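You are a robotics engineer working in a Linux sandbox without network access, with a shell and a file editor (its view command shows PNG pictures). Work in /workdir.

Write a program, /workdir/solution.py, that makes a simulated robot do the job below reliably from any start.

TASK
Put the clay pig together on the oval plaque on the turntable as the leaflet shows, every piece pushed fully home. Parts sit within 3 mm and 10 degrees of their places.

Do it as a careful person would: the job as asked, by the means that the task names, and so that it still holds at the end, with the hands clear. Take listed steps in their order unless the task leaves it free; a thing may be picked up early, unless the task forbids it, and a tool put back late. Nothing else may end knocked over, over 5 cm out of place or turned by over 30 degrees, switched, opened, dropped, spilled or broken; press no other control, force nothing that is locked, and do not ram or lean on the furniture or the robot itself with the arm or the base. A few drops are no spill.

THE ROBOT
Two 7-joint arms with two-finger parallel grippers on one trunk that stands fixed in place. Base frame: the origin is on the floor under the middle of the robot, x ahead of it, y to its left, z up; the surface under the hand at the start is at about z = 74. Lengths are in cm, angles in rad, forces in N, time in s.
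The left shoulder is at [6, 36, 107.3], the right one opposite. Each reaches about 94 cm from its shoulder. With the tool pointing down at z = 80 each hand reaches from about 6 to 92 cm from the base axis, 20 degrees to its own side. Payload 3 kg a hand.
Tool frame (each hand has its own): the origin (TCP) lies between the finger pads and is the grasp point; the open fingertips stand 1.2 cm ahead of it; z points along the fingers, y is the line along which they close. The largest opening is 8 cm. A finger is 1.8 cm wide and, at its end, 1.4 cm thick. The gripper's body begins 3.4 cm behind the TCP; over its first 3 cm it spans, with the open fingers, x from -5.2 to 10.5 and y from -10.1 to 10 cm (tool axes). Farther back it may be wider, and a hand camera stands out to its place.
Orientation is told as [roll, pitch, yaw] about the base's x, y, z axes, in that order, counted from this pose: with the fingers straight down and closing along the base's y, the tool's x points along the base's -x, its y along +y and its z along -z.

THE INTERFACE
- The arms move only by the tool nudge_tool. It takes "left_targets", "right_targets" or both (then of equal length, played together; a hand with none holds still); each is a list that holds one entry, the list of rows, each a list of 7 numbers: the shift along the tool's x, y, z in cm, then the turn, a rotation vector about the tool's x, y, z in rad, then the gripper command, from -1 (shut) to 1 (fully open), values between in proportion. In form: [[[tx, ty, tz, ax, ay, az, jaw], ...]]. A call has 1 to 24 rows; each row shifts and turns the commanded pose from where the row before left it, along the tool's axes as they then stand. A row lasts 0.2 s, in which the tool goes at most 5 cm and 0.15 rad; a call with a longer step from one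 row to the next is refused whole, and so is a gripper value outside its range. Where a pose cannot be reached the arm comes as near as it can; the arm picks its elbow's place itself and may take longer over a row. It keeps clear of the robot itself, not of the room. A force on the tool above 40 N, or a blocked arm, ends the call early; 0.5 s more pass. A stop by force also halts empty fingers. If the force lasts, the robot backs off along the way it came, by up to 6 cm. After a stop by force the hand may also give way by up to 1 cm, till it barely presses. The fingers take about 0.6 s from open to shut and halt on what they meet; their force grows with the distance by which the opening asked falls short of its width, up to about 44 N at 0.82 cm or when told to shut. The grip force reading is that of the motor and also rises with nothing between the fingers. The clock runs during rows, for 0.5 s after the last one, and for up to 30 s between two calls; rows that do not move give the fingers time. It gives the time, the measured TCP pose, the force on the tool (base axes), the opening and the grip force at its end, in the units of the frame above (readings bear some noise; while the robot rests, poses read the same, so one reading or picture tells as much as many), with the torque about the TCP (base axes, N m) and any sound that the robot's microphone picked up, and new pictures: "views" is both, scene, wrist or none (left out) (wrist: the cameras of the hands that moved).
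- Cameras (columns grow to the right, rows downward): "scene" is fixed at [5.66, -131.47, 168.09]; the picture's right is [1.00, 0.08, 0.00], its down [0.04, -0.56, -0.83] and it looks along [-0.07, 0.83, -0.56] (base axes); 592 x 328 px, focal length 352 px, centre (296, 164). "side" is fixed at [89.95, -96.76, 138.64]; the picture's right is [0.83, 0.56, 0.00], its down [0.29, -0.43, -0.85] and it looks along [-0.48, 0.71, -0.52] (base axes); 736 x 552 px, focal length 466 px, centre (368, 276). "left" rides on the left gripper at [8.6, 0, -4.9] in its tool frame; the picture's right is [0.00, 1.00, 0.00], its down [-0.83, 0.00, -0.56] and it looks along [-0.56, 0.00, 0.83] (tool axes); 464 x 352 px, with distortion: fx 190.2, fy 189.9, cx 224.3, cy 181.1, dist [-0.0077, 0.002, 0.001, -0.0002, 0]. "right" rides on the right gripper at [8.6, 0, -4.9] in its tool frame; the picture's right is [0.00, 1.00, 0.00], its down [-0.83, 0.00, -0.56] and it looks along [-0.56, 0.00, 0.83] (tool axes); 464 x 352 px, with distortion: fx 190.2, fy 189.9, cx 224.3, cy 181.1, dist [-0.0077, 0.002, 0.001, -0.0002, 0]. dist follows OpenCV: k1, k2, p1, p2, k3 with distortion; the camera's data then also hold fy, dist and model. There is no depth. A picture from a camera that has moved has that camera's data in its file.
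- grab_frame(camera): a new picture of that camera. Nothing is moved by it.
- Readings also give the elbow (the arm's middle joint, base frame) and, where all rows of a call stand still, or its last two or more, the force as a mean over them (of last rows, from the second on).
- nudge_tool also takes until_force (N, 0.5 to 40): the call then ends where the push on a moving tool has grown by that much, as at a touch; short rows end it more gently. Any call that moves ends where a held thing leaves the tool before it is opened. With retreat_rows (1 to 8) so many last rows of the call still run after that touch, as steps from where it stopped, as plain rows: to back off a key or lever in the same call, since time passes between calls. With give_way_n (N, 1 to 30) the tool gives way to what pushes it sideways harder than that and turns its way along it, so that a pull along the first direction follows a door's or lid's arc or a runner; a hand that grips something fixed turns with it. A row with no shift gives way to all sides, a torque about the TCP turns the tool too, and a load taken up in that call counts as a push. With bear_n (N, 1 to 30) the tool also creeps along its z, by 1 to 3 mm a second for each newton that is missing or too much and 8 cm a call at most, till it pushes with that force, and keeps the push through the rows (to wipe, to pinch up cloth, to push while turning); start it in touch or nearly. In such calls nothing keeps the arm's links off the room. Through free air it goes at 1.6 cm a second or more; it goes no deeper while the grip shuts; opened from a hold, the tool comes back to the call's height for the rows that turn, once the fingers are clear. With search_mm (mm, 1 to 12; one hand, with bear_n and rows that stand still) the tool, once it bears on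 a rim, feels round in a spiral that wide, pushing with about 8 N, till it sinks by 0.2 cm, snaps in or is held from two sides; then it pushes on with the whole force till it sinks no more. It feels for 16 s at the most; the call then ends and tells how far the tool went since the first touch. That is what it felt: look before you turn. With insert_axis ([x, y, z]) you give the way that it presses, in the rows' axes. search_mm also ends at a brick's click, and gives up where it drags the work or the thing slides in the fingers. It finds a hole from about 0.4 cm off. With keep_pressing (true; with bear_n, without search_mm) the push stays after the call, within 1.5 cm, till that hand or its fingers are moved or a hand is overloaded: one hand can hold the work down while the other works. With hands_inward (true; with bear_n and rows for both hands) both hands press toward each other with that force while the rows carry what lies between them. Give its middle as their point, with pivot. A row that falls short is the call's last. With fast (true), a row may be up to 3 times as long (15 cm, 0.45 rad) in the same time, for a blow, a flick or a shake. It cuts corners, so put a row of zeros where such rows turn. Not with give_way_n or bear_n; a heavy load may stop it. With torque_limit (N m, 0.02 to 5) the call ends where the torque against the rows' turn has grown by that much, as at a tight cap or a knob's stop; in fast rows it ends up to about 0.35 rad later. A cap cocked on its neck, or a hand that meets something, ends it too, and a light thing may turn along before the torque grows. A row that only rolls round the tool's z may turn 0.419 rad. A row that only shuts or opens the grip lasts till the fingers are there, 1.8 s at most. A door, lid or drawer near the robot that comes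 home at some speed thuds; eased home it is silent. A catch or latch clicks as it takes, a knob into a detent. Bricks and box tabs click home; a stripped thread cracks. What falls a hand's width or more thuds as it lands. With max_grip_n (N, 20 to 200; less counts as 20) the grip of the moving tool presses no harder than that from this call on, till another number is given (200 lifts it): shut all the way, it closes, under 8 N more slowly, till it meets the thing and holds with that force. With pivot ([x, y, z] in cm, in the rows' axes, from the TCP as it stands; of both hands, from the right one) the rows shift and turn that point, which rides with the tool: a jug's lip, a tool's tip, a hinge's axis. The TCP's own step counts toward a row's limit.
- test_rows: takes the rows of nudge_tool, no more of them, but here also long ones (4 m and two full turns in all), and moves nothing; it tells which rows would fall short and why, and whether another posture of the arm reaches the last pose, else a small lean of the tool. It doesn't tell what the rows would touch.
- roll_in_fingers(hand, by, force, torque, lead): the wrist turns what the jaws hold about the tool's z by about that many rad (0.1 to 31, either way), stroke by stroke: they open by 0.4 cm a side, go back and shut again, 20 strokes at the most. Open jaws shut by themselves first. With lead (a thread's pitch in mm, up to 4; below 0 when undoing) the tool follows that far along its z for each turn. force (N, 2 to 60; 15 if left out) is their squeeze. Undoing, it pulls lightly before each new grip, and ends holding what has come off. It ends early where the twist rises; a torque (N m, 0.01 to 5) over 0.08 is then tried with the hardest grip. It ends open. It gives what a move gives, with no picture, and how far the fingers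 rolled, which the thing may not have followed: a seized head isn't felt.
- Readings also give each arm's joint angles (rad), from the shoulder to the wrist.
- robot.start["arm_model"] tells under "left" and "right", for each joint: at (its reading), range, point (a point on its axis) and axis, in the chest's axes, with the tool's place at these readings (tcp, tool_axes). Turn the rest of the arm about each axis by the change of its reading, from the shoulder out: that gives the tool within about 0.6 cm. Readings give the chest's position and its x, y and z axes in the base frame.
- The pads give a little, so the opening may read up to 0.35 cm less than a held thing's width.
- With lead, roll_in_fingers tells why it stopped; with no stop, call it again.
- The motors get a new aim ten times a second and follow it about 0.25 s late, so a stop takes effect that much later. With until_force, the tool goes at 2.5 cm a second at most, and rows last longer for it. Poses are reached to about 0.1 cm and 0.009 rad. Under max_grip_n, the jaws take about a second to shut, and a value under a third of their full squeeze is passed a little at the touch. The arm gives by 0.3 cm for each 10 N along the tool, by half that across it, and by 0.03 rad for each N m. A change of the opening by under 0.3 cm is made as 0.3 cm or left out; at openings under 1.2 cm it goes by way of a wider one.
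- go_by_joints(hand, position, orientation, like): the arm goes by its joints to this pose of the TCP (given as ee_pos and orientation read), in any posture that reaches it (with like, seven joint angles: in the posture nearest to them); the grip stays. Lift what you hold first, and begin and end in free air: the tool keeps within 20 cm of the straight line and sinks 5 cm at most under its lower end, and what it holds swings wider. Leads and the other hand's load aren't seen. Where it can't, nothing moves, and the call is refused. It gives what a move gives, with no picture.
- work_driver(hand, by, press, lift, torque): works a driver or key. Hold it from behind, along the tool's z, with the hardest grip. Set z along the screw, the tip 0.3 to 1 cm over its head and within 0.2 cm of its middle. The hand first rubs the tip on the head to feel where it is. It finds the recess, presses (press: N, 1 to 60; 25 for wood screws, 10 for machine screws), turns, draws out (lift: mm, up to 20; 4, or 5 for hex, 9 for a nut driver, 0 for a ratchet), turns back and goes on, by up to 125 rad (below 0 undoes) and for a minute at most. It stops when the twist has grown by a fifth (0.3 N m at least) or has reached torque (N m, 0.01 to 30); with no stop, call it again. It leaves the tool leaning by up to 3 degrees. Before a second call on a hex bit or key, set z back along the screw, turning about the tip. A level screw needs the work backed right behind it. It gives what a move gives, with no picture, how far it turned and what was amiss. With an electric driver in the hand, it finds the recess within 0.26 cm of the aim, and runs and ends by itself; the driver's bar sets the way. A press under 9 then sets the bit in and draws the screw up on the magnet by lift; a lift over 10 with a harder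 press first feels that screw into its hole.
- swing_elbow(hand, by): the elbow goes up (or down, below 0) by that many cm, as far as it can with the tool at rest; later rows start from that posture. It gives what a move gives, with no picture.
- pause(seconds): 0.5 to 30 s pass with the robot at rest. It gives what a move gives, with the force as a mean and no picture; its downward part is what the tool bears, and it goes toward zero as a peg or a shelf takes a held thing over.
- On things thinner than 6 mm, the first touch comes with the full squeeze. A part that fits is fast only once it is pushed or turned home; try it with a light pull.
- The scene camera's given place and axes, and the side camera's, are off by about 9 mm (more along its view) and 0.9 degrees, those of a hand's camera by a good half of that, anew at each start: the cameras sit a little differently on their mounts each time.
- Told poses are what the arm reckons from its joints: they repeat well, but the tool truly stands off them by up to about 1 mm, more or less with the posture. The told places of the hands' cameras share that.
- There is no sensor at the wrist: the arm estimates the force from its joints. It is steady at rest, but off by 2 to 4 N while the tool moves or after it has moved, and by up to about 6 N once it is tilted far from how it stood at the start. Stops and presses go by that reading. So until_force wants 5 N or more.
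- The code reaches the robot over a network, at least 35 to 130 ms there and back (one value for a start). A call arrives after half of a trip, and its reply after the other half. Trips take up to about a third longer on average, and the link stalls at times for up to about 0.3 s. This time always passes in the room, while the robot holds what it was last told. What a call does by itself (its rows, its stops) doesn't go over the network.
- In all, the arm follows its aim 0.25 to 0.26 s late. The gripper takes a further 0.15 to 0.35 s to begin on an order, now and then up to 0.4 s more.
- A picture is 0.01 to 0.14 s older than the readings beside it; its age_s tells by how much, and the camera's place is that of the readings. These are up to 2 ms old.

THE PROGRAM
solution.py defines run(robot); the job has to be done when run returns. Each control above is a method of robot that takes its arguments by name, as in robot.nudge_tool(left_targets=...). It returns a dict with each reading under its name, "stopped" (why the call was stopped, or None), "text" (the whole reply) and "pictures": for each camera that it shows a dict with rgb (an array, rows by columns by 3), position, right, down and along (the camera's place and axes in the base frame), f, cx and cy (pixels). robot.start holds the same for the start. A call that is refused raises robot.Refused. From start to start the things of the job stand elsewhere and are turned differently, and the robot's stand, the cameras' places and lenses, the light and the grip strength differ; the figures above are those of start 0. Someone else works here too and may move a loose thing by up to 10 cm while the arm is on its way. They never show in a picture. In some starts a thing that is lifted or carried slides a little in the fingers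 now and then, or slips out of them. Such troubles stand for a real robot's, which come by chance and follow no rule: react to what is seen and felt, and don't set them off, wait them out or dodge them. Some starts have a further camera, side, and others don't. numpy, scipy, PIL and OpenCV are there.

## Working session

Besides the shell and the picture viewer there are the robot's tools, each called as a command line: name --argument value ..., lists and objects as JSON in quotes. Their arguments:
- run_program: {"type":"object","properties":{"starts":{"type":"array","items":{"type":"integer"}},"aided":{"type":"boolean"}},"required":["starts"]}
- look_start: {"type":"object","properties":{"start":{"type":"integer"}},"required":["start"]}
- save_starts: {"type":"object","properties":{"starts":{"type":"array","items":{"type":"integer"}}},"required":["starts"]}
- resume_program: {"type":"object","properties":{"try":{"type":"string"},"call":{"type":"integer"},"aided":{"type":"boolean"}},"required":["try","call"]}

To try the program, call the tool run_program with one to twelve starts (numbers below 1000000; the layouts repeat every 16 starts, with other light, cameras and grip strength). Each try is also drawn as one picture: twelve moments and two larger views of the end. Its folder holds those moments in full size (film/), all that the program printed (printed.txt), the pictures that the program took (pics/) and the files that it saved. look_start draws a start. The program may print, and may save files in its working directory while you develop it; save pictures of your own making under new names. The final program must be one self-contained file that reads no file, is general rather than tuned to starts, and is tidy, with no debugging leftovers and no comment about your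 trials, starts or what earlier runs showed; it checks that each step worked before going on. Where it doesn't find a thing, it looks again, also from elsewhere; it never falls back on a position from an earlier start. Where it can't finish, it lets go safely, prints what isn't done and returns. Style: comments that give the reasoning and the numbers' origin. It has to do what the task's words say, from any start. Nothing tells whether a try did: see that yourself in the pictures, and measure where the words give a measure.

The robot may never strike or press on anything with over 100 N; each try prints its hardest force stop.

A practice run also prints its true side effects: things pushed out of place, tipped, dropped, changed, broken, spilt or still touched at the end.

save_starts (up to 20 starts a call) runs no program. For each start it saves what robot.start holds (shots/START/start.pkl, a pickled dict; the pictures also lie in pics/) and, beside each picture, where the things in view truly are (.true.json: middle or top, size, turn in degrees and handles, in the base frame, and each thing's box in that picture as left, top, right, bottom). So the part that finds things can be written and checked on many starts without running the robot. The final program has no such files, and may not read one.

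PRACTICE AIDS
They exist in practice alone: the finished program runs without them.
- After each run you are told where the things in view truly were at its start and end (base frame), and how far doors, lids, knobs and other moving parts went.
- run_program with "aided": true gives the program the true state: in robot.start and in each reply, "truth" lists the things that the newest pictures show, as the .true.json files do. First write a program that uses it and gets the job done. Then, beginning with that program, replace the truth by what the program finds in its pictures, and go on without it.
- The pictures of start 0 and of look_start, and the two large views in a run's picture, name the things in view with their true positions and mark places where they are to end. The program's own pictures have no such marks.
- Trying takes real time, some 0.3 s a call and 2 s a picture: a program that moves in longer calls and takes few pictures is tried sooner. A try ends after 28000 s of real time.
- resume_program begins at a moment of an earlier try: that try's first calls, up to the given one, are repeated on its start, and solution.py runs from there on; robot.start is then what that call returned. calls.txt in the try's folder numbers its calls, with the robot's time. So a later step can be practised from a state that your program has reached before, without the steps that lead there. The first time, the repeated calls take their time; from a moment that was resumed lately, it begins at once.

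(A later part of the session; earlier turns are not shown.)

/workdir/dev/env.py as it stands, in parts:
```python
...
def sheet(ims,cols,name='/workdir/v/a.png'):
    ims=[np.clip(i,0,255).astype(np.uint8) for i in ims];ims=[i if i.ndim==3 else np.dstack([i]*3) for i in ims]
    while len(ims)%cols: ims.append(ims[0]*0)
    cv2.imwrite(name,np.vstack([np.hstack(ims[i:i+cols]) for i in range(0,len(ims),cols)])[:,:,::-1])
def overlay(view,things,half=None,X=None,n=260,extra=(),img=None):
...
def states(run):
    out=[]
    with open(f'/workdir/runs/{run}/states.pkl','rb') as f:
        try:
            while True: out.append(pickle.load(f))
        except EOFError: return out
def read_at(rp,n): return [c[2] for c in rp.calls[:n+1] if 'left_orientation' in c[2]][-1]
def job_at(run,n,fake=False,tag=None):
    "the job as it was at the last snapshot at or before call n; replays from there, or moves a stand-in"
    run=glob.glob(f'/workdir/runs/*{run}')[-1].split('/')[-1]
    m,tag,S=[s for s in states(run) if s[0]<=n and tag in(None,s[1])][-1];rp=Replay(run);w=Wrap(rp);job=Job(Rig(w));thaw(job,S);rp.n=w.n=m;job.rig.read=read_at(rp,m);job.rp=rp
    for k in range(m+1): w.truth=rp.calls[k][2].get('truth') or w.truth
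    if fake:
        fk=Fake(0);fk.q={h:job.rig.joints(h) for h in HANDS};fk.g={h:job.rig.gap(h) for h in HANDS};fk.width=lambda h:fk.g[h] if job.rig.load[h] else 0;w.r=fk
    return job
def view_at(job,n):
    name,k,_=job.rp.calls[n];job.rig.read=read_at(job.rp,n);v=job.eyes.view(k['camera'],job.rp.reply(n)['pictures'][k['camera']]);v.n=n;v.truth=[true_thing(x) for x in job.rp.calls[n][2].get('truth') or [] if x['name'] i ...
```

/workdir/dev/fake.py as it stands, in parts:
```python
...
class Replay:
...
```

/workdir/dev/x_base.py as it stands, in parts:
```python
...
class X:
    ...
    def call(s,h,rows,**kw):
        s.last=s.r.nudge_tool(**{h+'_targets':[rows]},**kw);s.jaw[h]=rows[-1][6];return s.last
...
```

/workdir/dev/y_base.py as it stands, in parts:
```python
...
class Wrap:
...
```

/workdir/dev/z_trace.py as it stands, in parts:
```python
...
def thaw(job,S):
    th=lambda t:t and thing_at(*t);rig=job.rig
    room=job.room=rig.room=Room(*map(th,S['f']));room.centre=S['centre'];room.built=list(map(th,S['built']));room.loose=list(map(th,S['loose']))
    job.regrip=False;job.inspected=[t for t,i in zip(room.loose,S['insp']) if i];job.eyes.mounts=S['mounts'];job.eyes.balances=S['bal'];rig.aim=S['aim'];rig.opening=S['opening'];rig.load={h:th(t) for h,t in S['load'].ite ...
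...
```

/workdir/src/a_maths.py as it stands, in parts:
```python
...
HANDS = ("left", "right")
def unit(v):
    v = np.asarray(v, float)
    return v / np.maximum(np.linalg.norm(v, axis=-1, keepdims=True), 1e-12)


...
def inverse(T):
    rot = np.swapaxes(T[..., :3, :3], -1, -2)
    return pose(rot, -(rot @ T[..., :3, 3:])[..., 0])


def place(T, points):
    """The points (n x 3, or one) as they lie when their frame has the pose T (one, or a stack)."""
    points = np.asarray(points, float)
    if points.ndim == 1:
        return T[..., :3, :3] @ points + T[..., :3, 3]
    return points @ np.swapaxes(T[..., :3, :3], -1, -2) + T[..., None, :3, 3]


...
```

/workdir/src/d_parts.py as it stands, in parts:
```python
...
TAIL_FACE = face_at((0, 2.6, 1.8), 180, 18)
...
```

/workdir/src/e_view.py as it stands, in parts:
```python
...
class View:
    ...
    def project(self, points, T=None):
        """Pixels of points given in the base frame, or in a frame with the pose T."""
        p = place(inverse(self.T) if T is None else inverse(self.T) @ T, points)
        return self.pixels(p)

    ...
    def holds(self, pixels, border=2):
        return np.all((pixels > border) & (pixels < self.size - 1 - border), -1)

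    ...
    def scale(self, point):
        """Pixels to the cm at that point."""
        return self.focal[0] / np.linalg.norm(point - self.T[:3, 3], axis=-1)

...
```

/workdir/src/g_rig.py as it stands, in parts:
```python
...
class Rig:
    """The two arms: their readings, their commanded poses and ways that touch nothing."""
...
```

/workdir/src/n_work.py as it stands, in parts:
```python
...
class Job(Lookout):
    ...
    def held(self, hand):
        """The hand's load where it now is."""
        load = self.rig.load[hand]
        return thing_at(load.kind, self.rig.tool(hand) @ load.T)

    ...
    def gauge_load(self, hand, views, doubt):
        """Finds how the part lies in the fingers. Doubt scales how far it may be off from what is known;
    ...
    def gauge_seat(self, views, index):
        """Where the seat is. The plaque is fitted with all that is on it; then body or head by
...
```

```bash
cd /workdir && cat dev/env.py; cat src/d_parts.py; ./lg 017_start3 403 470 -v | grep -E "OFF|load|refit" | cut -c1-170 | head -40
```

```text
import glob,sys
for f in sorted(glob.glob('/workdir/src/[a-w]_*.py')): exec(compile(open(f).read(),f,'exec'))
exec(open('/workdir/dev/y_base.py').read());exec(open('/workdir/dev/fake.py').read())
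def sheet(ims,cols,name='/workdir/v/a.png'):
    ims=[np.clip(i,0,255).astype(np.uint8) for i in ims];ims=[i if i.ndim==3 else np.dstack([i]*3) for i in ims]
    while len(ims)%cols: ims.append(ims[0]*0)
    cv2.imwrite(name,np.vstack([np.hstack(ims[i:i+cols]) for i in range(0,len(ims),cols)])[:,:,::-1])
def overlay(view,things,half=None,X=None,n=260,extra=(),img=None):
    src=np.clip(view.rgb if img is None else img,0,255).astype(np.uint8)
    if X is None: A=np.eye(3)[:2];im=src.copy()
    else:
        c=view.project(np.array([X],float))[0];r=half*view.focal[0]/place(inverse(view.T),np.array(X,float))[2];k=n/2/r
        A=np.array([[k,0,n/2-k*c[0]],[0,k,n/2-k*c[1]]]);im=cv2.warpAffine(src,A,(n,n),flags=cv2.INTER_CUBIC)
    for t in things:
        p,nn,col=outline(view,t,[o for o in list(things)+list(extra) if o is not t])
        for u in (view.project(p,t.T)@A[:,:2].T+A[:,2]) if len(p) else []: cv2.circle(im,tuple((u*8).round().astype(int)),6,(0,255,0),-1,cv2.LINE_AA,3)
    return im
CAM=pose(np.array([[0,1,0],[-np.cos(.597),0,-np.sin(.597)],[-np.sin(.597),0,np.cos(.597)]]).T,[8.6,0,-4.9])
def load_views(run,s,tags=None):
    rig=Rig(Fake(s%16));S=rig.read;V=[]
    if s>=16:
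        P={h:{**json.load(open(f'/workdir/runs/{run}/pics/000_{h}.json')),'rgb':cv2.imread(f'/workdir/runs/{run}/pics/000_{h}.png')[:,:,::-1]} for h in HANDS}
        rig.read={**S,'pictures':P}
    E=Eyes(rig);V=list(E.first) if s<16 else []
    for e in pickle.load(open(f'/workdir/runs/{run}/log.pkl','rb')):
        if tags and e['tag'] not in tags: continue
        h=e['hand'];rig.read=e['read'];V.append(E.view(h,e['pic']));V[-1].tag=e['tag'];V[-1].truth=e.get('truth')
    return V
def true_calibrate(V,s):
    R=true_room(s);th=[R.turntable,R.block,R.plaque]
    fit(th,V,[R.leaflet],[belief(.02,.001)]*3,(10,6,3,2,1.5),MOUNT_BELIEF);return R
yaw=lambda T:round(np.degrees(np.arctan2(T[1,0],T[0,0])),1)
def tape_job(run,upto=10**9):
    "job with furniture settled and all views of a tape"
    rp=Replay(run);job=Job(Rig(Wrap(rp)));job.find_furniture();V=list(job.eyes.first)
    for n,(name,k,r) in enumerate(rp.calls[:upto]):
        if name=='grab_frame':
            job.rp=rp;V.append(view_at(job,n))
    job.settle_furniture(V);return job,V
exec(open('/workdir/dev/z_trace.py').read())
def states(run):
    out=[]
    with open(f'/workdir/runs/{run}/states.pkl','rb') as f:
        try:
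            while True: out.append(pickle.load(f))
        except EOFError: return out
def read_at(rp,n): return [c[2] for c in rp.calls[:n+1] if 'left_orientation' in c[2]][-1]
def job_at(run,n,fake=False,tag=None):
    "the job as it was at the last snapshot at or before call n; replays from there, or moves a stand-in"
    run=glob.glob(f'/workdir/runs/*{run}')[-1].split('/')[-1]
    m,tag,S=[s for s in states(run) if s[0]<=n and tag in(None,s[1])][-1];rp=Replay(run);w=Wrap(rp);job=Job(Rig(w));thaw(job,S);rp.n=w.n=m;job.rig.read=read_at(rp,m);job.rp=rp
    for k in range(m+1): w.truth=rp.calls[k][2].get('truth') or w.truth
    if fake:
        fk=Fake(0);fk.q={h:job.rig.joints(h) for h in HANDS};fk.g={h:job.rig.gap(h) for h in HANDS};fk.width=lambda h:fk.g[h] if job.rig.load[h] else 0;w.r=fk
    return job
def view_at(job,n):
    name,k,_=job.rp.calls[n];job.rig.read=read_at(job.rp,n);v=job.eyes.view(k['camera'],job.rp.reply(n)['pictures'][k['camera']]);v.n=n;v.truth=[true_thing(x) for x in job.rp.calls[n][2].get('truth') or [] if x['name'] in NAMES];return v
# ----------------------------------------------------------------------------------------------
# The kit. Sizes are the parts' outlines as the hand cameras show them; profiles are (height,
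# radius). A part's origin is the middle of the face that it sits on, its z points away from that
# face, and the pig looks along -y.
# ----------------------------------------------------------------------------------------------
DOWEL = 1.22                # how far dowels and pegs stand out
DOWEL_RADIUS = 0.275
HOLE_RADIUS = 0.29
PLAQUE_TOP, ROD_TOP, ROD_AT = 1.32, 10.0, 1.2
BODY_TOP, COLLAR_TOP, HEAD_TOP = 5.51, 1.155, 4.68
PEGS = {"trotter": [(2.62, -3.62), (-2.62, -3.62)], "apple": [(5.74, 0)]}
ARM_FACES = [face_at((s * 1.70, -1.58, 3.63), s * 46, 25.5) for s in (1, -1)]
TAIL_FACE = face_at((0, 2.6, 1.8), 180, 18)
EAR_FACES = [face_at((s * 1.945, 0, 3.81), s * 90, 41) for s in (1, -1)]
SNOUT_FACE = face_at((0, -2.37, 2.17), 0, 20)
HAT_FACE = pose(at=(0, 0, HEAD_TOP))
UNDERSIDE = pose(about(0, np.pi))


def rounded(profile, stretch=1.0, sides=28):
    return lathe(profile, stretch, sides, rings=2 * len(profile) - 1)


def pin(foot, tip):
    """A dowel or peg on the z axis, chamfered at its tip."""
    shoulder = tip - 0.19 * np.sign(tip - foot)
    return lathe([(foot, DOWEL_RADIUS), (shoulder, DOWEL_RADIUS), (tip, DOWEL_RADIUS - 0.125)], sides=16)


def make_shapes():
    dowel = Solid(pin(0, -DOWEL), "wood")
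    torso = cut(rounded([(0, 1.85), (0.6, 2.49), (1.4, 2.77), (2.3, 2.79), (3.3, 2.70), (4.4, 2.35),
                         (BODY_TOP, 1.58)], sides=48), ARM_FACES)
    head_faces = EAR_FACES + [SNOUT_FACE, HAT_FACE]
    skull = cut(rounded([(0, 1.55), (0.5, 2.09), (1.2, 2.53), (2.1, 2.73), (3.1, 2.585), (4.0, 2.16),
                         (HEAD_TOP + 0.02, 1.23)], sides=48), head_faces)
    rod = np.r_[box((-0.4, -0.4, PLAQUE_TOP), (0.4, 0.4, ROD_TOP - 0.25)),
                box((-0.17, -0.17, ROD_TOP - 0.1), (0.17, 0.17, ROD_TOP))]
    return {
        "plaque": [Solid(lathe([(0, 7.93), (PLAQUE_TOP - 0.35, 7.93), (PLAQUE_TOP, 7.63)], 0.784, 48), "cream"),
                   Solid(rod + (0, ROD_AT, 0), "wood")]
        + [Solid(pin(0, 1.27) + (*at, PLAQUE_TOP), "wood") for at in PEGS["trotter"] + PEGS["apple"]],
        "body": [Solid(cut(torso, [TAIL_FACE]), "clay"),
                 Solid(torso[(torso[:, 2] > 3.7) & (torso[:, 1] > 0)], "clay"),
                 mark(pose(about(2, np.pi / 4), (0, 0, BODY_TOP)), 0.594, sides=4)]
        + [mark(face, HOLE_RADIUS) for face in ARM_FACES + [TAIL_FACE]],
        "head": [Solid(skull, "clay")] + [mark(face, HOLE_RADIUS) for face in head_faces]
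        + [Solid(ball((s * 1.147, -2.05, 3.6), 0.235), "dark") for s in (1, -1)],
        "collar": [Solid(rounded([(0, 1.79), (0.58, 2.1), (COLLAR_TOP, 1.875)]), "red"),
                   mark(pose(at=(0, 0, COLLAR_TOP)), 0.63), mark(UNDERSIDE, 0.63)],
        "apple": [Solid(rounded([(0, 0.86), (0.4, 1.09), (1.0, 1.29), (1.6, 1.32), (2.16, 1.1), (2.43, 0.6),
                                 (2.5, 0.05)]), "red"),
                  Solid(ball((0, 0, 2.62), (0.13, 0.13, 0.35)), "dark"), mark(UNDERSIDE, HOLE_RADIUS)],
        "trotter": [Solid(rounded([(0, 0.9), (0.4, 1.12), (0.9, 1.21), (1.4, 1.15), (1.9, 0.86), (2.12, 0.42),
                                   (2.2, 0.03)], 1.364), "clay"), mark(UNDERSIDE, HOLE_RADIUS)],
        "arm": [Solid(rounded([(0, 0.70), (0.7, 0.83), (1.5, 0.865), (2.1, 0.83), (2.69, 0.68), (2.94, 0.35),
                               (3.04, 0.03)]), "clay"), dowel],
        "ear": [Solid(rounded([(0, 0.856), (0.4, 1.02), (0.9, 1.09), (1.5, 0.99), (2.1, 0.67), (2.72, 0.17)],
                              0.55), "clay"), dowel],
        "snout": [Solid(rounded([(0, 1.04), (0.73, 1.146), (1.46, 1.01)]), "clay"), dowel]
        + [mark(pose(at=(s * 0.42, 0, 1.46)), 0.2, 1.45) for s in (1, -1)],
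        "tail": [Solid(lathe([(0, 0.65), (2.19, 0.667)]), "clay"), dowel],
        "hat": [Solid(rounded([(0, 0.90), (0.5, 0.90), (1.1, 0.85), (1.7, 0.70), (2.4, 0.45)]), "red"), dowel,
                Solid(lathe([(2.4, 0.45), (2.8, 0.2)]), "red"), Solid(ball((0, 0, 2.99), 0.28), "white")],
    }


SHAPES = make_shapes()


@dataclass
class Kind:
    waist: float            # the height at which the part is widest, and so is gripped
    width: float            # across x there
    depth: float            # across y there
    turns: int              # in how many turns about z it looks the same; 0 for a round part
    stroke: float           # how far it slides from the first touch till it is home
    tilts: tuple            # degrees from upright at which it rests on a top; the first is the handiest


KINDS = {
    "body": Kind(2.9, 5.5, 5.5, 1, ROD_TOP - PLAQUE_TOP, (0,)),
    "apple": Kind(1.35, 2.6, 2.6, 0, 1.27, (0,)),
    "trotter": Kind(1.0, 2.35, 3.2, 1, 1.27, (0, 180)),
    "arm": Kind(1.5, 1.68, 1.68, 0, DOWEL, (90, 0)),
    "collar": Kind(0.6, 4.1, 4.1, 0, ROD_TOP - PLAQUE_TOP - BODY_TOP, (0,)),
    "tail": Kind(1.5, 1.35, 1.35, 0, DOWEL, (90, 0)),
    "head": Kind(2.15, 5.35, 5.35, 1, ROD_TOP - PLAQUE_TOP - BODY_TOP - COLLAR_TOP, (0,)),
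    "snout": Kind(0.73, 2.25, 2.25, 2, DOWEL, (90, 0, 180)),
    "ear": Kind(0.95, 2.13, 1.2, 2, DOWEL, (90, 0)),
    "hat": Kind(0.9, 1.8, 1.8, 0, DOWEL, (106, 0)),
}

# The leaflet's order: each part's kind, the part that takes it, and its place on that one.
STEPS = ([("body", "plaque", pose(at=(0, ROD_AT, PLAQUE_TOP)))]
         + [(kind, "plaque", pose(at=(*at, PLAQUE_TOP))) for kind in ("apple", "trotter") for at in PEGS[kind]]
         + [("arm", "body", face) for face in ARM_FACES]
         + [("collar", "plaque", pose(at=(0, ROD_AT, PLAQUE_TOP + BODY_TOP))), ("tail", "body", TAIL_FACE),
            ("head", "plaque", pose(at=(0, ROD_AT, PLAQUE_TOP + BODY_TOP + COLLAR_TOP))),
            ("snout", "head", SNOUT_FACE)]
         + [("ear", "head", face) for face in EAR_FACES] + [("hat", "head", HAT_FACE)])


def thing_at(kind, T):
    return Thing(kind, SHAPES[kind], T)


refit tail 0.60 145 v2 0.1s
refit tail 0.63 220 v3 0.1s
refit tail 0.63 220 v3 0.1s
refit tail 0.63 220 v3 0.1s
refit tail 0.69 62 v1 0.0s
refit tail 0.55 55 v1 0.0s
refit tail 0.68 54 v1 0.1s
load [0.7 0 1.7] [-0.8 -0 -0.61] [err tail [1.2 0.4 -0.6] 2d]
refit tail 0.60 76 v2 0.0s
refit tail 0.63 76 v2 0.2s
load [0.75 0.03 1.75] [-0.8 -0.01 -0.6] [err tail [-0.5 1 -1.2] 4d]
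OFF [2.7 0.2 32.5] [0 2 0] 0.7s n2 pig [0.56 648] [err body [-0.8 -0.5 -0] 0d x2] TRUE [0.2 -0.8 32.6] -1d
refit tail 0.48 34 v2 0.0s
refit tail 0.42 33 v2 0.2s
load [0.75 0.03 1.76] [-0.8 -0.01 -0.6] [err tail [-0.6 1.1 -0.5] 4d]
OFF [0.8 -0.1 15.3] [-0 -0 -0] 0.7s n2 pig [0.5 762] [err body [-0.7 -0.7 -0] 0d x2] TRUE [2.6 -0 15.5] -1d
refit tail 0.52 37 v2 0.0s
refit tail 0.48 40 v2 0.2s
load [0.75 0.02 1.76] [-0.8 -0.01 -0.6] [err tail [-0.3 1.2 -0.4] 4d]
OFF [-0.1 0.3 16.9] [-0 0 -0] 0.7s n2 pig [0.51 761] [err body [-0.6 -0.7 -0] 0d x2] TRUE [3.6 -0.7 16.7] -1d
refit tail 0.41 29 v2 0.0s
refit tail 0.40 29 v2 0.2s
load [0.74 0.02 1.76] [-0.8 -0.01 -0.6] [err tail [-0.1 0.3 -0.7] 4d]
OFF [0.4 -1.3 11.5] [-1 1 0] 0.7s n2 pig [0.42 800] [err body [0.3 -0.7 -0] 0d x2] TRUE [1.8 1 12] -2d
refit tail 0.54 55 v2 0.0s
refit tail 0.57 55 v2 0.2s
load [0.73 0.01 1.74] [-0.8 -0 -0.6] [err tail [0.4 0.4 -1.3] 3d]
OFF [1 -1.4 19.7] [-0 1 0] 0.8s n2 pig [0.52 749] [err body [1.1 -0.7 -0] 0d x2] TRUE [1.9 0.6 20.6] -1d
refit tail 0.45 33 v2 0.0s
refit tail 0.45 33 v2 0.2s
load [0.73 0.01 1.74] [-0.8 -0 -0.6] [err tail [0.1 0.8 -0.7] 3d]
OFF [0.6 -0.4 15.6] [0 1 -0] 0.6s n2 pig [0.52 766] [err body [0.9 -0.6 -0] 0d x3] TRUE [2.8 0.3 16.4] -1d
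refit tail 0.42 29 v2 0.0s
refit tail 0.40 30 v2 0.2s
load [0.73 0.01 1.75] [-0.8 -0 -0.6] [err tail [0.4 0.8 -0.8] 3d]
OFF [1.5 -1.1 11.5] [-0 2 -0] 0.8s n2 pig [0.39 797] [err body [1.8 -0.5 -0] 0d x4] TRUE [2.8 1.3 13] -1d
refit tail 0.62 58 v2 0.0s
refit tail 0.65 58 v2 0.2s
load [0.71 -0.01 1.74] [-0.8 0 -0.6] [err tail [0 0.6 -0.3] 4d]
OFF [1.1 -1.7 20.5] [-0 3 -0] 0.8s n2 pig [0.54 744] [err body [0.7 -0.9 -0] 0d x5] TRUE [3.9 1.8 21.2] -1d
```

```bash
cd /workdir && cat src/e_view.py
```

```text
# ----------------------------------------------------------------------------------------------
# Pictures, and fitting shapes to their edges
# ----------------------------------------------------------------------------------------------
def step(x):
    return 0.5 + 0.5 * np.tanh(x)


class View:
    """A hand camera's picture. Colours are told by ratios, which shade leaves alone: warmth,
    log(R / B), is 0.6 on the wood and 0.1 on the clay; redness is 0 on both and 0.27 on red parts."""

    def __init__(self, picture, hand, T, balance=(1, 1, 1)):
        self.hand, self.T = hand, T
        self.focal = np.array([picture["f"], picture.get("fy", picture["f"])])
        self.centre = np.array([picture["cx"], picture["cy"]])
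        self.dist = np.array(picture.get("dist", np.zeros(5)), float)
        self.rgb = picture["rgb"] * np.array(balance, np.float32)
        self.size = np.array(self.rgb.shape[1::-1])
        self.screens = []           # the fingers: things that hide others in this picture only

    def project(self, points, T=None):
        """Pixels of points given in the base frame, or in a frame with the pose T."""
        p = place(inverse(self.T) if T is None else inverse(self.T) @ T, points)
        return self.pixels(p)

    def pixels(self, p):
        depth = np.maximum(p[..., 2], 0.5)
        x, y = p[..., 0] / depth, p[..., 1] / depth
        k1, k2, p1, p2, k3 = self.dist
        r = np.minimum(x * x + y * y, 4)
        grow = 1 + r * (k1 + r * (k2 + r * k3))
        return np.stack([x * grow + 2 * p1 * x * y + p2 * (r + 2 * x * x),
                         y * grow + p1 * (r + 2 * y * y) + 2 * p2 * x * y], -1) * self.focal + self.centre

    def rays(self, pixels):
        flat = (pixels - self.centre) / self.focal
        for _ in range(2):
            flat = flat + (pixels - self.pixels(np.c_[flat, np.ones(len(flat))])) / self.focal
        return unit(np.c_[flat, np.ones(len(flat))] @ self.T[:3, :3].T)

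    def holds(self, pixels, border=2):
        return np.all((pixels > border) & (pixels < self.size - 1 - border), -1)

    def coarse_rays(self):
        return self.rays(grid(*[np.arange(1.5, n, 4) for n in self.size[::-1]])[:, ::-1])

    def spread(self, values):
        """A value to each of the coarse rays, as a picture."""
        return cv2.resize(values.reshape(-1, len(np.arange(1.5, self.size[0], 4))).astype(np.float32), tuple(self.size))

    def covered(self, things):
        """A mask of the pixels that the things and the fingers fill, with a margin."""
        hit = first_hits(self.screens + list(things), self.T[:3, 3], self.coarse_rays())[0]
        return cv2.dilate(self.spread(np.isfinite(hit)), np.ones((5, 5))) > 0.3

    def scale(self, point):
        """Pixels to the cm at that point."""
        return self.focal[0] / np.linalg.norm(point - self.T[:3, 3], axis=-1)

    def sample(self, pixels, image=None):
        flat = pixels.reshape(-1, 2).astype(np.float32)
        image = self.rgb if image is None else image
        if not len(flat):
            return np.zeros(pixels.shape[:-1] + image.shape[2:])
        out = [cv2.remap(image, flat[None, i:i + 30000], None, cv2.INTER_LINEAR,
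                         borderMode=cv2.BORDER_REPLICATE)[0] for i in range(0, len(flat), 30000)]
        return np.concatenate(out).reshape(pixels.shape[:-1] + image.shape[2:])


def tones(rgb):
    """Lightness, warmth and redness. The 6 keeps the grain of dark pixels out of the ratios."""
    r, g, b = np.moveaxis(np.log(rgb + 6), -1, 0)
    return (r + g + b) / 3, r - b, (r - g) - 0.62 * (g - b)


def looks_like(colour, light, warmth, redness):
    if colour in ("clay", "white", "cream", "paper"):
        return step((0.38 - warmth) / 0.07) * step((0.14 - redness) / 0.05)
    if colour == "red":
        return step((redness - 0.13) / 0.05)
    if colour == "wood":
        return step((warmth - 0.27) / 0.08) * step((0.15 - redness) / 0.05)
    return np.ones_like(light)


def first_hits(things, origin, rays, but=None):
    """For each ray the distance to the first solid that it meets, and that solid's colour."""
    distance, colour = np.full(len(rays), np.inf), np.full(len(rays), "", "U5")
    for thing in things:
        own, own_rays = place(inverse(thing.T), origin), rays @ thing.T[:3, :3]
        for solid in thing.solids:
            if but is None or thing is not but[0] or solid is not but[1]:
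                t = solid.entry(own, own_rays)
                colour[t < distance] = solid.colour
                distance = np.minimum(distance, t)
    return distance, colour


def unhidden(camera, points, things):
    rays = points - camera[:3, 3]
    return first_hits(things, camera[:3, 3], unit(rays))[0] > np.linalg.norm(rays, axis=1) - 0.2


def outline(view, thing, others, spacing=2.0):
    """The thing's edges as they should show: points in its own frame, the outward direction in the
    picture, and the colour inside. Hidden edges are left out, and those against the same colour."""
    points, normals, colours = [np.zeros((0, 3))], [np.zeros((0, 2))], []
    eye = view.T[:3, 3]
    around = [thing] + view.screens + list(others)
    for solid in thing.solids:
        seen = place(inverse(view.T) @ thing.T, solid.points)
        uv = view.pixels(seen)
        if solid.colour == "vague" or seen[:, 2].min() < 1 or np.any(uv.max(0) < 0) or np.any(uv.min(0) > view.size):
            continue
        ring = cv2.convexHull(uv.astype(np.float32), returnPoints=False).ravel()
        ring = np.r_[ring, ring[0]]
        length = np.r_[0, np.cumsum(np.linalg.norm(np.diff(uv[ring], axis=0), axis=1))]
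        if length[-1] < 5:
            continue
        count = int(np.clip(length[-1] / spacing, 8, 110))
        s = (np.arange(count) + 0.5) * length[-1] / count
        ahead, behind = (np.c_[[np.interp((s + d) % length[-1], length, c) for c in uv[ring].T]].T
                         for d in (0.7, -0.7))
        normal = unit((ahead - behind) @ [[0, -1], [1, 0]])
        own = np.c_[[np.interp(s, length, c) for c in solid.points[ring].T]].T
        world, pixels = place(thing.T, own), view.project(own, thing.T)
        keep = view.holds(pixels, 3)
        if not keep.any():
            continue
        own, normal, world, pixels = own[keep], normal[keep], world[keep], pixels[keep]
        far = np.linalg.norm(world - eye, axis=1)
        distance, colour = first_hits(around, eye, view.rays(np.r_[pixels, pixels + 1.5 * normal]), (thing, solid))
        (on, beside), behind = distance.reshape(2, -1), colour[len(own):]
        keep = (on > far - 0.04) & (beside > far - 0.6) & (behind != solid.colour)
        points.append(own[keep])
        normals.append(normal[keep])
        colours += [solid.colour] * keep.sum()
    return np.concatenate(points), np.concatenate(normals), np.array(colours, "U5")


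def find_edges(view, pixels, normals, colours, reach):
    """For each expected edge point: how many pixels outward the edge really is, and a weight."""
    offsets = np.arange(-np.ceil(reach) - 2, np.ceil(reach) + 2.1, 0.5)
    line = pixels[:, None] + offsets[:, None] * normals[:, None]
    beside = 0.7 * normals[:, None] @ [[0, -1], [1, 0]]
    rgb = (view.sample(line - beside) + view.sample(line + beside)) / 2
    tone = np.stack(tones(rgb), -1)
    inner, change = tone[:, 1:-7], tone[:, 6:-2] - tone[:, 2:-6]
    strength = np.linalg.norm(change * [0.8, 1.6, 3.0], axis=-1)
    for colour in set(colours):
        rows = colours == colour
        if colour == "dark":
            strength[rows] = np.maximum(change[rows, :, 0], 0)
        else:
            strength[rows] *= looks_like(colour, *np.moveaxis(inner[rows], -1, 0))
    best = np.argmax(strength * np.exp(-0.5 * (offsets[4:-4] / reach) ** 2), 1)
    rows = np.arange(len(pixels))
    # The edge lies where the colour is halfway between those 2 px to either side.
    window = rgb[rows[:, None], best[:, None] + np.arange(9)]
    span = window[:, :2].mean(1) - window[:, -2:].mean(1)
    share = np.einsum("nsc,nc->ns", window - window[:, -2:].mean(1)[:, None], span)
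    share /= np.maximum(np.sum(span ** 2, 1), 1)[:, None]
    fine = np.clip(0.5 * share[:, 1:-1].sum(1) - 1.75, -1, 1)
    return offsets[4:-4][best] + fine, step((strength[rows, best] - 0.16) / 0.06)


def match_edges(view, thing, others, reach):
    """The thing's outline points, their outward directions, where the edges are and their weights."""
    points, normals, colours = outline(view, thing, others)
    if not len(points):
        return points, normals, normals, np.zeros(0)
    pixels = view.project(points, thing.T)
    offsets, weights = find_edges(view, pixels, normals, colours, reach)
    return points, normals, pixels + offsets[:, None] * normals, weights


def belief(shift, swing, axes=np.eye(3)):
    """The weight of a first guess, from its spread along (cm) and about (rad) three axes."""
    both = np.kron(np.eye(2), axes)
    return both @ np.diag(1 / np.r_[np.broadcast_to(shift, 3), np.broadcast_to(swing, 3)] ** 2) @ both.T


def middle(thing):
    return place(thing.T, thing.solids[0].middle)


def fit(things, views, others, beliefs, reaches=(4, 2.5, 1.5), mount_belief=None, riders=()):
    """Moves the things till their outlines lie on the pictures' edges, looking as many pixels to
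    either side as each of reaches says. Riders move with the first thing. With mount_belief the
    cameras' seats on their hands are corrected too. Returns, for each thing, how many outline
    points found their edge, of how many."""
    mounts = HANDS * (mount_belief is not None)
    weight = linalg.block_diag(*beliefs, *[mount_belief] * len(mounts))
    moved = np.zeros(len(weight))
    members = list(enumerate(things)) + [(0, rider) for rider in riders]
    around = [thing for _, thing in members] + list(others)
    for reach in reaches:
        matches = [(i, thing, view, *match_edges(view, thing, [t for t in around if t is not thing], reach))
                   for i, thing in members for view in views]
        for _ in range(4):
            normal, pull, tally = weight.copy(), -weight @ moved, np.zeros((len(things), 2))
            pivots = [middle(thing) for thing in things]
            for i, thing, view, points, normals, edges, trust in matches:
                world = place(thing.T, points)
                p = place(inverse(view.T), world)
                miss = np.sum((edges - view.pixels(p)) * normals, 1)
                slope = normals * view.focal / p[:, 2:]
                slope = np.c_[slope, -np.sum(slope * p[:, :2], 1) / p[:, 2]]
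                in_base = slope @ view.T[:3, :3].T
                rows = np.zeros((len(p), len(weight) // 6, 6))
                rows[:, i] = np.c_[in_base, np.cross(world - pivots[i], in_base)]
                if mounts:
                    rows[:, len(things) + mounts.index(view.hand)] = -np.c_[slope, np.cross(p, slope)]
                rows = rows.reshape(len(p), len(weight))
                # Wrong edges are many pixels off and right ones a fraction of one.
                w = trust / (1 + (miss / (0.4 * reach)) ** 2)
                # Blur and shade make a whole outline some 0.3 px too large or too small.
                swell = rows.T @ w / (w.sum() + 1 / 0.3 ** 2)
                normal += rows.T @ (w[:, None] * (rows - swell))
                pull += rows.T @ (w * miss) - swell * (w @ miss)
                tally[i] += np.sum(trust * np.exp(-0.5 * (miss / 0.8) ** 2)), len(miss)
            change = np.linalg.solve(normal, pull).reshape(-1, 6)
            moved += change.ravel()
            for i, thing in members:
                thing.T = pose(turn(change[i, 3:]), pivots[i] + change[i, :3]) @ shifted(thing.T, -pivots[i])
            for view in views if mounts else ():
                d = change[len(things) + mounts.index(view.hand)]
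                view.T = view.T @ pose(turn(d[3:]), d[:3])
    return tally


def refit(thing, views, others, weight, moves=(), good=0.7):
    """Fits the thing from where it is thought to be, and, unless that share of its outline then lies
    on edges, also after each of the moves (shift and turn about its middle). Returns the best share,
    which a short outline cannot make large, and the number of outline points."""
    start, pivot, results = thing.T, middle(thing), []
    for move in np.r_[np.zeros((1, 6)), np.reshape(moves, (-1, 6))]:
        thing.T = pose(turn(move[3:]), pivot + move[:3]) @ shifted(start, -pivot)
        found, count = fit([thing], views, others, [weight], (5, 2.5, 1.5))[0]
        results.append((found / (count + 10) - 0.04 * move.any(), count, thing.T))
        if results[0][0] > good:
            break
    share, count, thing.T = max(results, key=lambda result: result[0])
    return share, count
```

```bash
cd /workdir && cat > dev/show_gauge.py <<'EOF'
# show_gauge RUN call... : overlays after the gauge that begins at/before each call
exec(open('/workdir/dev/env.py').read())
run=sys.argv[1];ims=[];half=float(os.environ.get('HALF',3.2))
for n in map(int,sys.argv[2:]):
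    job=job_at(run,n,tag='gauge');m=job.rig.robot.n;rig=job.rig;hand=[h for h in HANDS if rig.load[h]][0];i=len(job.room.built)
    V=[]
    while job.rp.calls[m+len(V)][0]=='grab_frame' and len(V)<2: V.append(view_at(job,m+len(V)))
    goal=job.gauge_seat(V,i);job.gauge_load(hand,V,0.4);part=job.held(hand)
    for v in V:
        X=place(goal,np.array([0,0,1.5]));ims+=[overlay(v,[],half,X,300),overlay(v,[part]+job.room.built+[job.room.plaque],half,X,300)]
sheet(ims,4)
EOF
grep -n "OFF" runs/017_start3/log.txt | head -0; python3 - <<'EOF'
import pickle
exec(open('/workdir/dev/env.py').read())
print([(n,t) for n,t,S in states('017_start3') if 418<n<450 and t=='gauge'])
print([(n,t) for n,t,S in states('017_start6') if (535<n<560 or 155<n<180) and t=='gauge'])
EOF
head -5 src/a_maths.py >/dev/null; sed -i '2i import os' dev/show_gauge.py; python3 dev/show_gauge.py 017_start3 424 427 433
```

```text
[(423, 'gauge'), (426, 'gauge'), (429, 'gauge'), (432, 'gauge'), (435, 'gauge'), (438, 'gauge'), (441, 'gauge'), (444, 'gauge'), (447, 'gauge')]
[(161, 'gauge'), (164, 'gauge'), (167, 'gauge'), (170, 'gauge'), (173, 'gauge'), (176, 'gauge'), (179, 'gauge'), (540, 'gauge'), (543, 'gauge'), (546, 'gauge'), (549, 'gauge'), (552, 'gauge'), (555, 'gauge'), (558, 'gauge')]
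```

View /workdir/v/a.png

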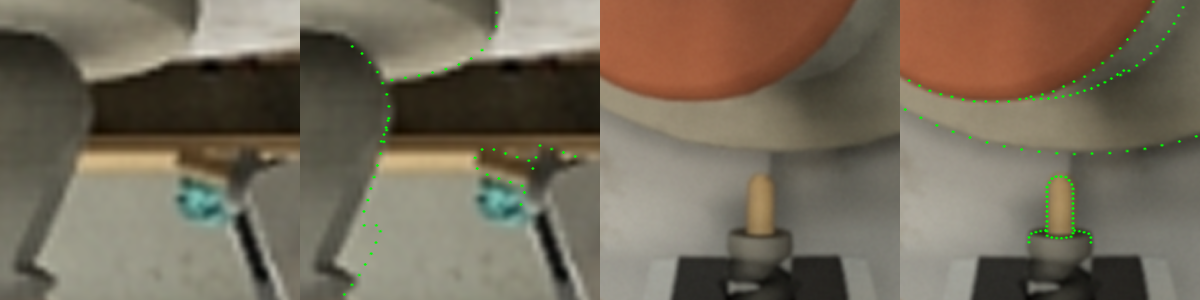

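```bash
cd /workdir && ls -la v/a.png; python3 dev/show_gauge.py 017_start3 424 427 433; python3 -c "
import cv2;print(cv2.imread('/workdir/v/a.png').shape)"
```

```text
-rw-r--r-- 1 agent agent 319158 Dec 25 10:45 v/a.png
(300, 1200, 3)
```

```bash
cd /workdir && cat dev/y_base.py dev/fake.py | head -150
```

```text
import sys,pickle,time,json
class Tee:
    def __init__(s): s.f=open('log.txt','w',buffering=1)
    def write(s,t): s.f.write(t)
    def flush(s): pass
np.set_printoptions(precision=2,suppress=True,linewidth=170)
def dirn(az,el): return np.array([np.cos(el*DEG)*np.cos(az*DEG),np.cos(el*DEG)*np.sin(az*DEG),np.sin(el*DEG)])
NAMES={'clay apple':'apple','clay arm':'arm','clay collar':'collar','clay ear':'ear','clay pig body':'body','clay pig head':'head','clay snout':'snout','clay trotter':'trotter','curly clay tail':'tail','pointed clay hat':'hat','oval clay plaque':'plaque'}
def true_thing(t):
    k=NAMES[t['name']];R=about(2,t['yaw']*DEG)@about(0,t['tilt']*DEG)
    zc=t['size'][2]/2-(1.2 if k in('arm','ear','snout','tail','hat') else 0)
    return thing_at(k,pose(R,np.array(t['centre'])-R[:,2]*zc))
LEAF=[(19.2,12,0),(21.2,1,-4),(23.3,.2,-7.6),(22.4,-6.3,-3.6),(24,2,-1.2),(19.2,3.1,-1.4),(22,7.7,-.9),(23.9,-.3,10.3),(23.2,-2.8,6.5),(23.4,-3.5,0),(22.3,3,-8),(20.7,7.2,-1.5),(23.2,9.3,-3),(23.9,3.2,-13),(23.7,-7.9,.4),(19.6,11.7,-3.2)]
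def true_room(s):
    sys.path.insert(0,'/workdir');from tool_truth import truth
    L=truth(s%16);P=[t for t in L if 'plaque' in t['name']][0]
    c=np.array(P['centre'][:2]);lx,ly,la=LEAF[s%16]
    room=Room(thing_at('turntable',pose(at=np.r_[c,PLATE_Z])),thing_at('block',pose(at=np.r_[c+[-1,-28],BLOCK_Z])),thing_at('leaflet',pose(about(2,la*DEG)@about(1,30*DEG),np.r_[c+[lx,ly],74.5])),true_thing(P))
    room.loose=[true_thing(t) for t in L if t['name'] in NAMES and t is not P]
    if s%16==7: room.loose.append(true_thing(dict(name='curly clay tail',yaw=-34,tilt=90,size=[1.3,1.3,3.4],centre=[49.2,-24.1,75.6])))
    return room
class Wrap:
    "logs calls"
    def __init__(s,r):
        s.r=r;s.Refused=r.Refused;s.n=0;s.npic=0;s.truth=r.start.get('truth') or [];s.tape=None if type(r).__name__ in('Fake','Replay') else open('tape.pkl','wb')
        s.keep('start',{},r.start)
        s.start=dict(r.start)
        if 'arm_model' not in s.start:
            S=pickle.load(open('/workdir/shots/0/start.pkl','rb'));s.start['arm_model']=S['arm_model'];s.start['chest position']=S['chest position']
    def keep(s,name,k,r):
        if s.tape: pickle.dump((name,k,{**r,'pictures':{c:{**p,'rgb':None} for c,p in r.get('pictures',{}).items()}}),s.tape);s.tape.flush()
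    def __getattr__(s,name):
        def f(**k):
            try: r=getattr(s.r,name)(**k)
            except s.Refused as e: print('Refused',name,{a:np.round(b,2).tolist() if isinstance(b,list) else b for a,b in k.items()},e);raise
            s.n+=1;s.keep(name,k,r);s.truth=r.get('truth') or s.truth
            h=k.get('hand') or k.get('camera') or ('left' if 'left_targets' in k else 'right')
            if name in('nudge_tool','go_by_joints','pause'):
                rows=np.array(k[h+'_targets'][0]) if name=='nudge_tool' else None
                d='' if rows is None else f"{len(rows)}r {rows[:,:3].sum(0)} j{rows[-1,6]*4+4:.1f} "+str({a:(np.round(b,2).tolist() if a=='insert_axis' else b) for a,b in k.items() if 'targets' not in a} or '')
                extra=[l for l in r['text'].split('\n') if l and not l.startswith(('t:','left','right','chest','stops so','truth'))]
                print(f"#{s.n} {r['t']:6.1f} {h[0]} {name[:5]} {d} -> {r[h+'_ee_pos']} F{r.get(h+'_mean force',r[h+'_force'])} M{r[h+'_moment']} g{r[h+'_finger_gap']}/{r[h+'_gripper_force']}",' | '.join(extra)[:330])
            return r
        return f
import glob
"kinematic stand-in for the robot (no pictures, no contact)"
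class Fake:
    offline=True
    class Refused(Exception): pass
    def __init__(s,start):
        s.start=pickle.load(open(f'/workdir/shots/{start}/start.pkl','rb'));s.arm={h:Arm(h,s.start) for h in HANDS}
        s.q={h:np.array(s.start[h+'_joint angles']) for h in HANDS};s.g={h:8. for h in HANDS};s.t=0;s.width=lambda h:0
    def reply(s,stopped=None):
        r=dict(stopped=stopped,text='',t=s.t,pictures=s.start['pictures'])
        for h in HANDS:
            T=s.arm[h].tool(s.q[h]);r[h+'_ee_pos']=T[:3,3].round(2).tolist();r[h+'_orientation']=Rotation.from_matrix(T[:3,:3]@TOOL_DOWN).as_euler('xyz').tolist()
            r[h+'_joint angles']=s.q[h].tolist();r[h+'_finger_gap']=s.g[h];r[h+'_gripper_force']=0;r[h+'_force']=[0,0,0];r[h+'_moment']=[0,0,0]
        return r
    def go_by_joints(s,hand,position,orientation,like):
        s.t+=1+np.abs(s.q[hand]-like).max()*2.5;s.q[hand]=np.array(like);return s.reply()
    def nudge_tool(s,**k):
        for h in HANDS:
            if h+'_targets' in k:
                T=s.arm[h].tool(s.q[h]);P=[]
                for r in k[h+'_targets'][0]: T=T@pose(turn(r[3:6]),r[:3]);P.append(T);s.t+=.2
                Q=s.arm[h].follow(s.q[h],P)
                if Q is None: return s.reply('fell short')
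                s.q[h]=Q[-1];s.g[h]=max(r[6]*4+4,s.width(h))
        s.t+=.5;return s.reply()
    def grab_frame(s,camera): return s.reply()
    def pause(s,seconds): return s.reply()
class End(BaseException): pass
class Replay:
    "plays a run's tape back"
    offline=True
    class Refused(Exception): pass
    def __init__(s,run,upto=10**9):
        s.dir=f'/workdir/runs/{run}';s.calls=[];s.n=0;s.upto=upto;s.off=[]
        with open(s.dir+'/tape.pkl','rb') as f:
            try:
                while True: s.calls.append(pickle.load(f))
            except EOFError: pass
        names=sorted({f.split('/')[-1][:3] for f in glob.glob(s.dir+'/pics/*.png')},key=int)
        s.names=dict(zip([n for n,c in enumerate(s.calls) if c[2]['pictures']],names))
        s.start=s.reply(0)
    def reply(s,n):
        r=dict(s.calls[n][2]);r['pictures']={c:{**p,'rgb':cv2.imread(f'{s.dir}/pics/{s.names[n]}_{c}.png')[:,:,::-1]} for c,p in r['pictures'].items()};return r
    def __getattr__(s,name):
        def f(**k):
            s.n+=1
            if s.n>=len(s.calls) or s.n>s.upto or s.calls[s.n][0]!=name: raise End(s.n,name,k)
            return s.reply(s.n)
        return f
```

```bash
cd /workdir && sed -i 's/m=job.rig.robot.n;/m=job.rig.robot.n+1;/' dev/show_gauge.py && python3 dev/show_gauge.py 017_start3 424 427 433
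```

```text
(no output)
```

View /workdir/v/a.png

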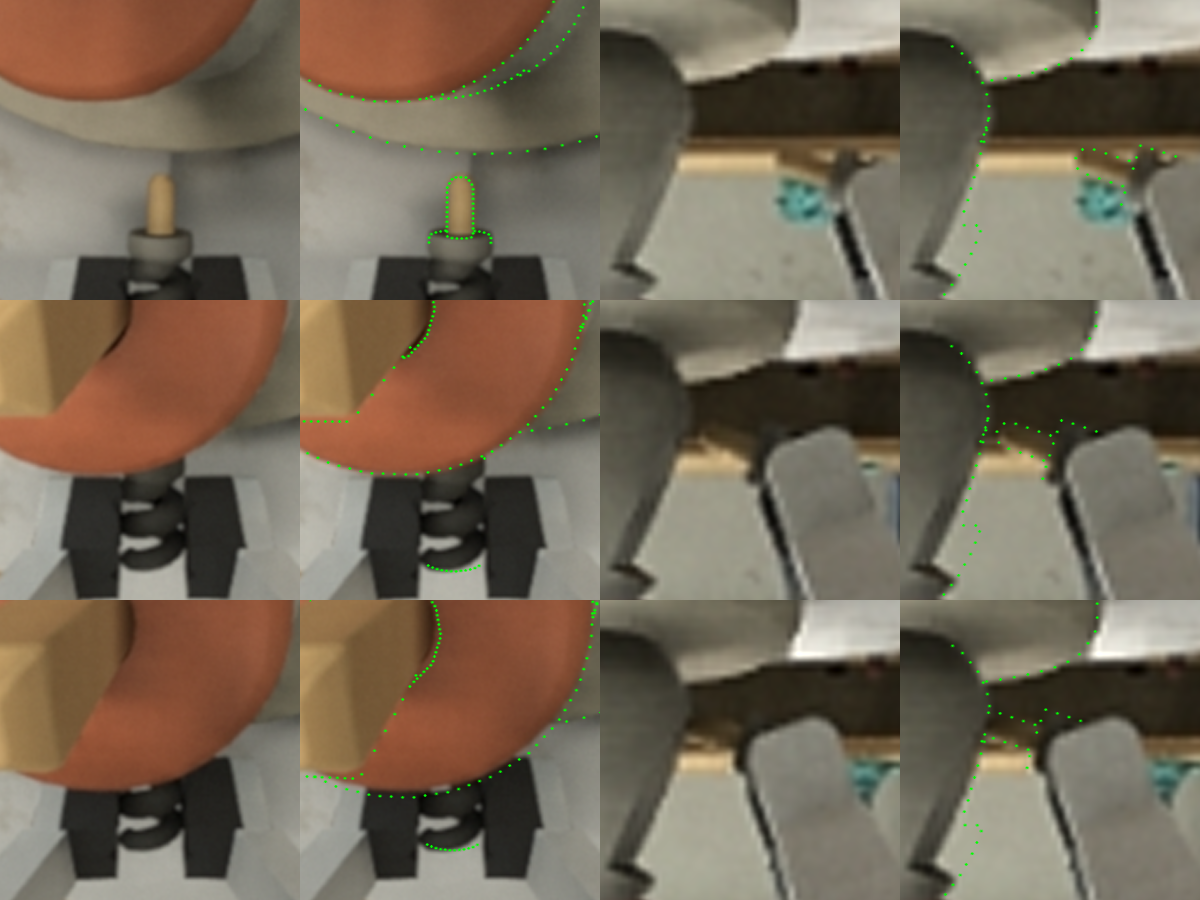

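```bash
cd /workdir && cat > dev/collect.py <<'EOF'
# all gauge moments of runs: (run,n,step,views with truth)
exec(open('/workdir/dev/env.py').read())
def gauges(run,want=None):
    S=[s for s in states(run) if s[1]=='gauge'];rp=Replay(run);w=Wrap(rp);job=Job(Rig(w));job.rp=rp
    for m,tag,st in S:
        i=len(st['built'])
        if want and not want(i): continue
        thaw(job,st);job.rig.read=read_at(rp,m);V=[]
        while m+1+len(V)<len(rp.calls) and rp.calls[m+1+len(V)][0]=='grab_frame' and len(V)<2: V.append(view_at(job,m+1+len(V)))
        w.truth=rp.calls[m+len(V)][2].get('truth') or []
        yield m,i,job,V
EOF
cat > /tmp/a.py <<'EOF'
exec(open('/workdir/dev/collect.py').read())
side=[];back=[]
for run in ['017_start2','017_start3','017_start6','017_start9']:
    last=None
    for m,i,job,V in gauges(run,lambda i:i>=1):
        if i==last: continue
        last=i;job.gauge_seat(V,i);B=job.room.built[0];F=B.T@TAIL_FACE
        for v in V:
            d=place(inverse(F),v.T[:3,3]);u=unit(d);px=v.project(F[:3,3][None])
            if not v.holds(px,15)[0]: continue
            im=lambda:[overlay(v,[],3,F[:3,3]+[0,0,.7],240),overlay(v,[B],3,F[:3,3]+[0,0,.7],240,extra=job.room.built[1:])]
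            if abs(u[0])>0.85 and abs(u[2])<.2: side.append((-v.scale(F[:3,3]),run,m,u,im()))
            if u[2]>.5: back.append((-v.scale(F[:3,3]),run,m,u,im()))
side.sort(key=lambda a:a[0]);back.sort(key=lambda a:a[0])
for a in side[:4]+back[:4]: print(a[:4])
sheet(sum([a[4] for a in side[:4]+back[:4]],[]),4)
EOF
python3 /tmp/a.py
```

```text
[ WARN:0@11.295] global loadsave.cpp:275 findDecoder imread_('/workdir/runs/017_start9/pics/107_right.png'): can't open/read file: check file path/integrity
Traceback (most recent call last):
  File "/tmp/a.py", line 5, in <module>
    for m,i,job,V in gauges(run,lambda i:i>=1):
                     ~~~~~~^^^^^^^^^^^^^^^^^^^
  File "<string>", line 9, in gauges
  File "<string>", line 57, in view_at
  File "<string>", line 43, in reply
TypeError: 'NoneType' object is not subscriptable
```

View /workdir/v/a.png

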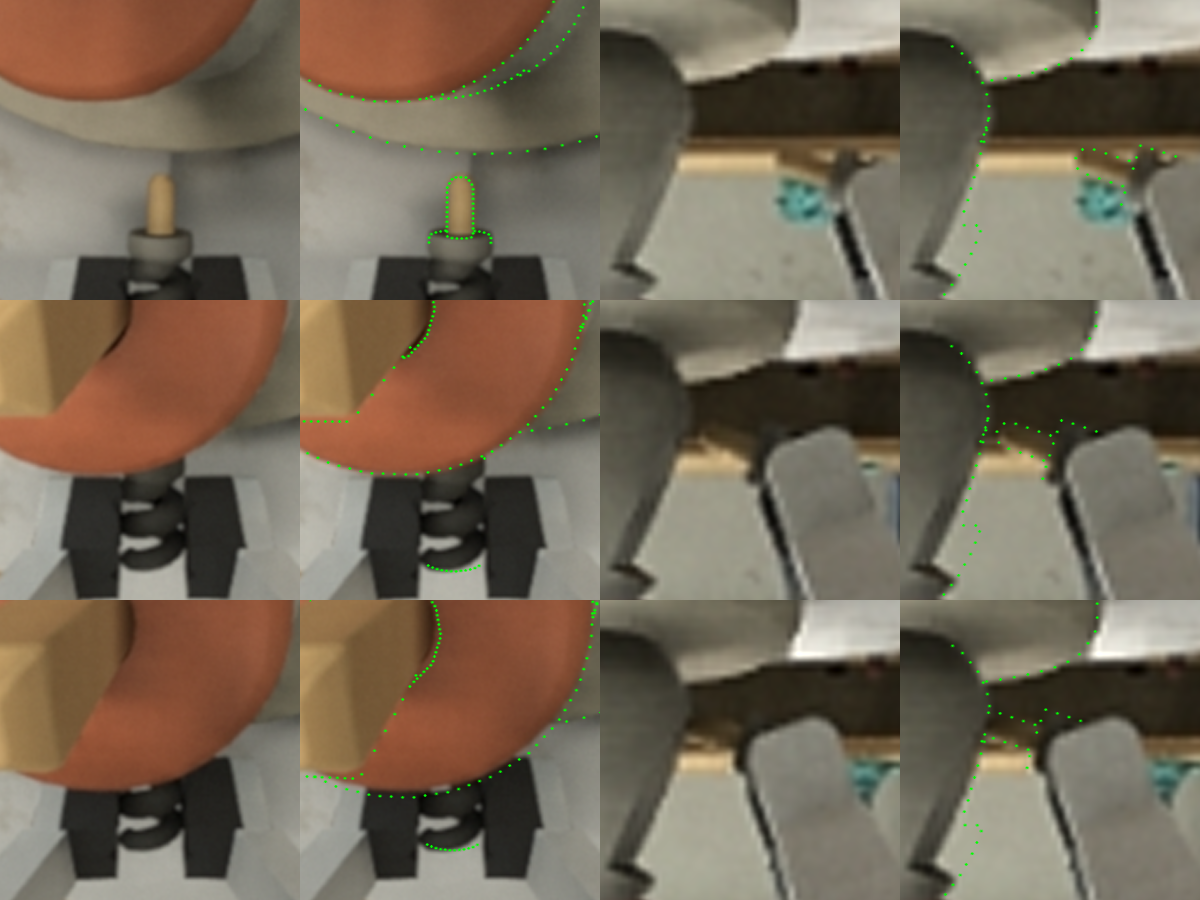

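```bash
cd /workdir && ls runs/017_start9/pics | grep png | sed 's/_.*//' | sort -n | uniq | sed -n '1,3p;$p'; ls runs/017_start9/pics | grep -c png; ls runs/017_start9/pics | grep png | tail -3; python3 - <<'EOF'
exec(open('/workdir/dev/env.py').read())
rp=Replay.__new__(Replay)
import pickle
c=[]
with open('runs/017_start9/tape.pkl','rb') as f:
    try:
        while 1:c.append(pickle.load(f))
    except EOFError: pass
P=[(n,list(x[2]['pictures'])) for n,x in enumerate(c) if x[2]['pictures']];print(len(P),P[:4],P[-2:])
EOF
df -h /workdir | tail -1; du -sh runs
```

```text
000
003
006
1130
473
997_right.png
998_left.png
999_right.png
470 [(0, ['scene', 'right', 'left', 'side']), (3, ['left']), (5, ['left']), (7, ['left'])] [(1068, ['left']), (1070, ['left'])]
/dev/vda        252G  2.6G   79G   4% /
1.2G	runs
```

```bash
cd /workdir && sed -i "s|f.split('/')\[-1\]\[:3\]|f.split('/')[-1].split('_')[0]|" dev/fake.py && python3 /tmp/a.py
```

```text
(np.float64(-9.398166327871342), '017_start6', 540, array([-0.99, -0.13, -0.07]))
(np.float64(-8.503018624326806), '017_start6', 606, array([ 0.93, -0.34,  0.12]))
(np.float64(-8.391095970042315), '017_start2', 627, array([ 0.93, -0.35,  0.12]))
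(np.float64(-7.6903933347994355), '017_start2', 560, array([-1.  , -0.08,  0.03]))
(np.float64(-26.64635322778428), '017_start3', 108, array([-0.05, -0.82,  0.57]))
(np.float64(-25.51175946398359), '017_start2', 474, array([-0.31, -0.67,  0.67]))
(np.float64(-12.295303312955195), '017_start9', 609, array([-0.04,  0.17,  0.98]))
(np.float64(-7.234337605194161), '017_start2', 142, array([ 0.54, -0.5 ,  0.68]))
```

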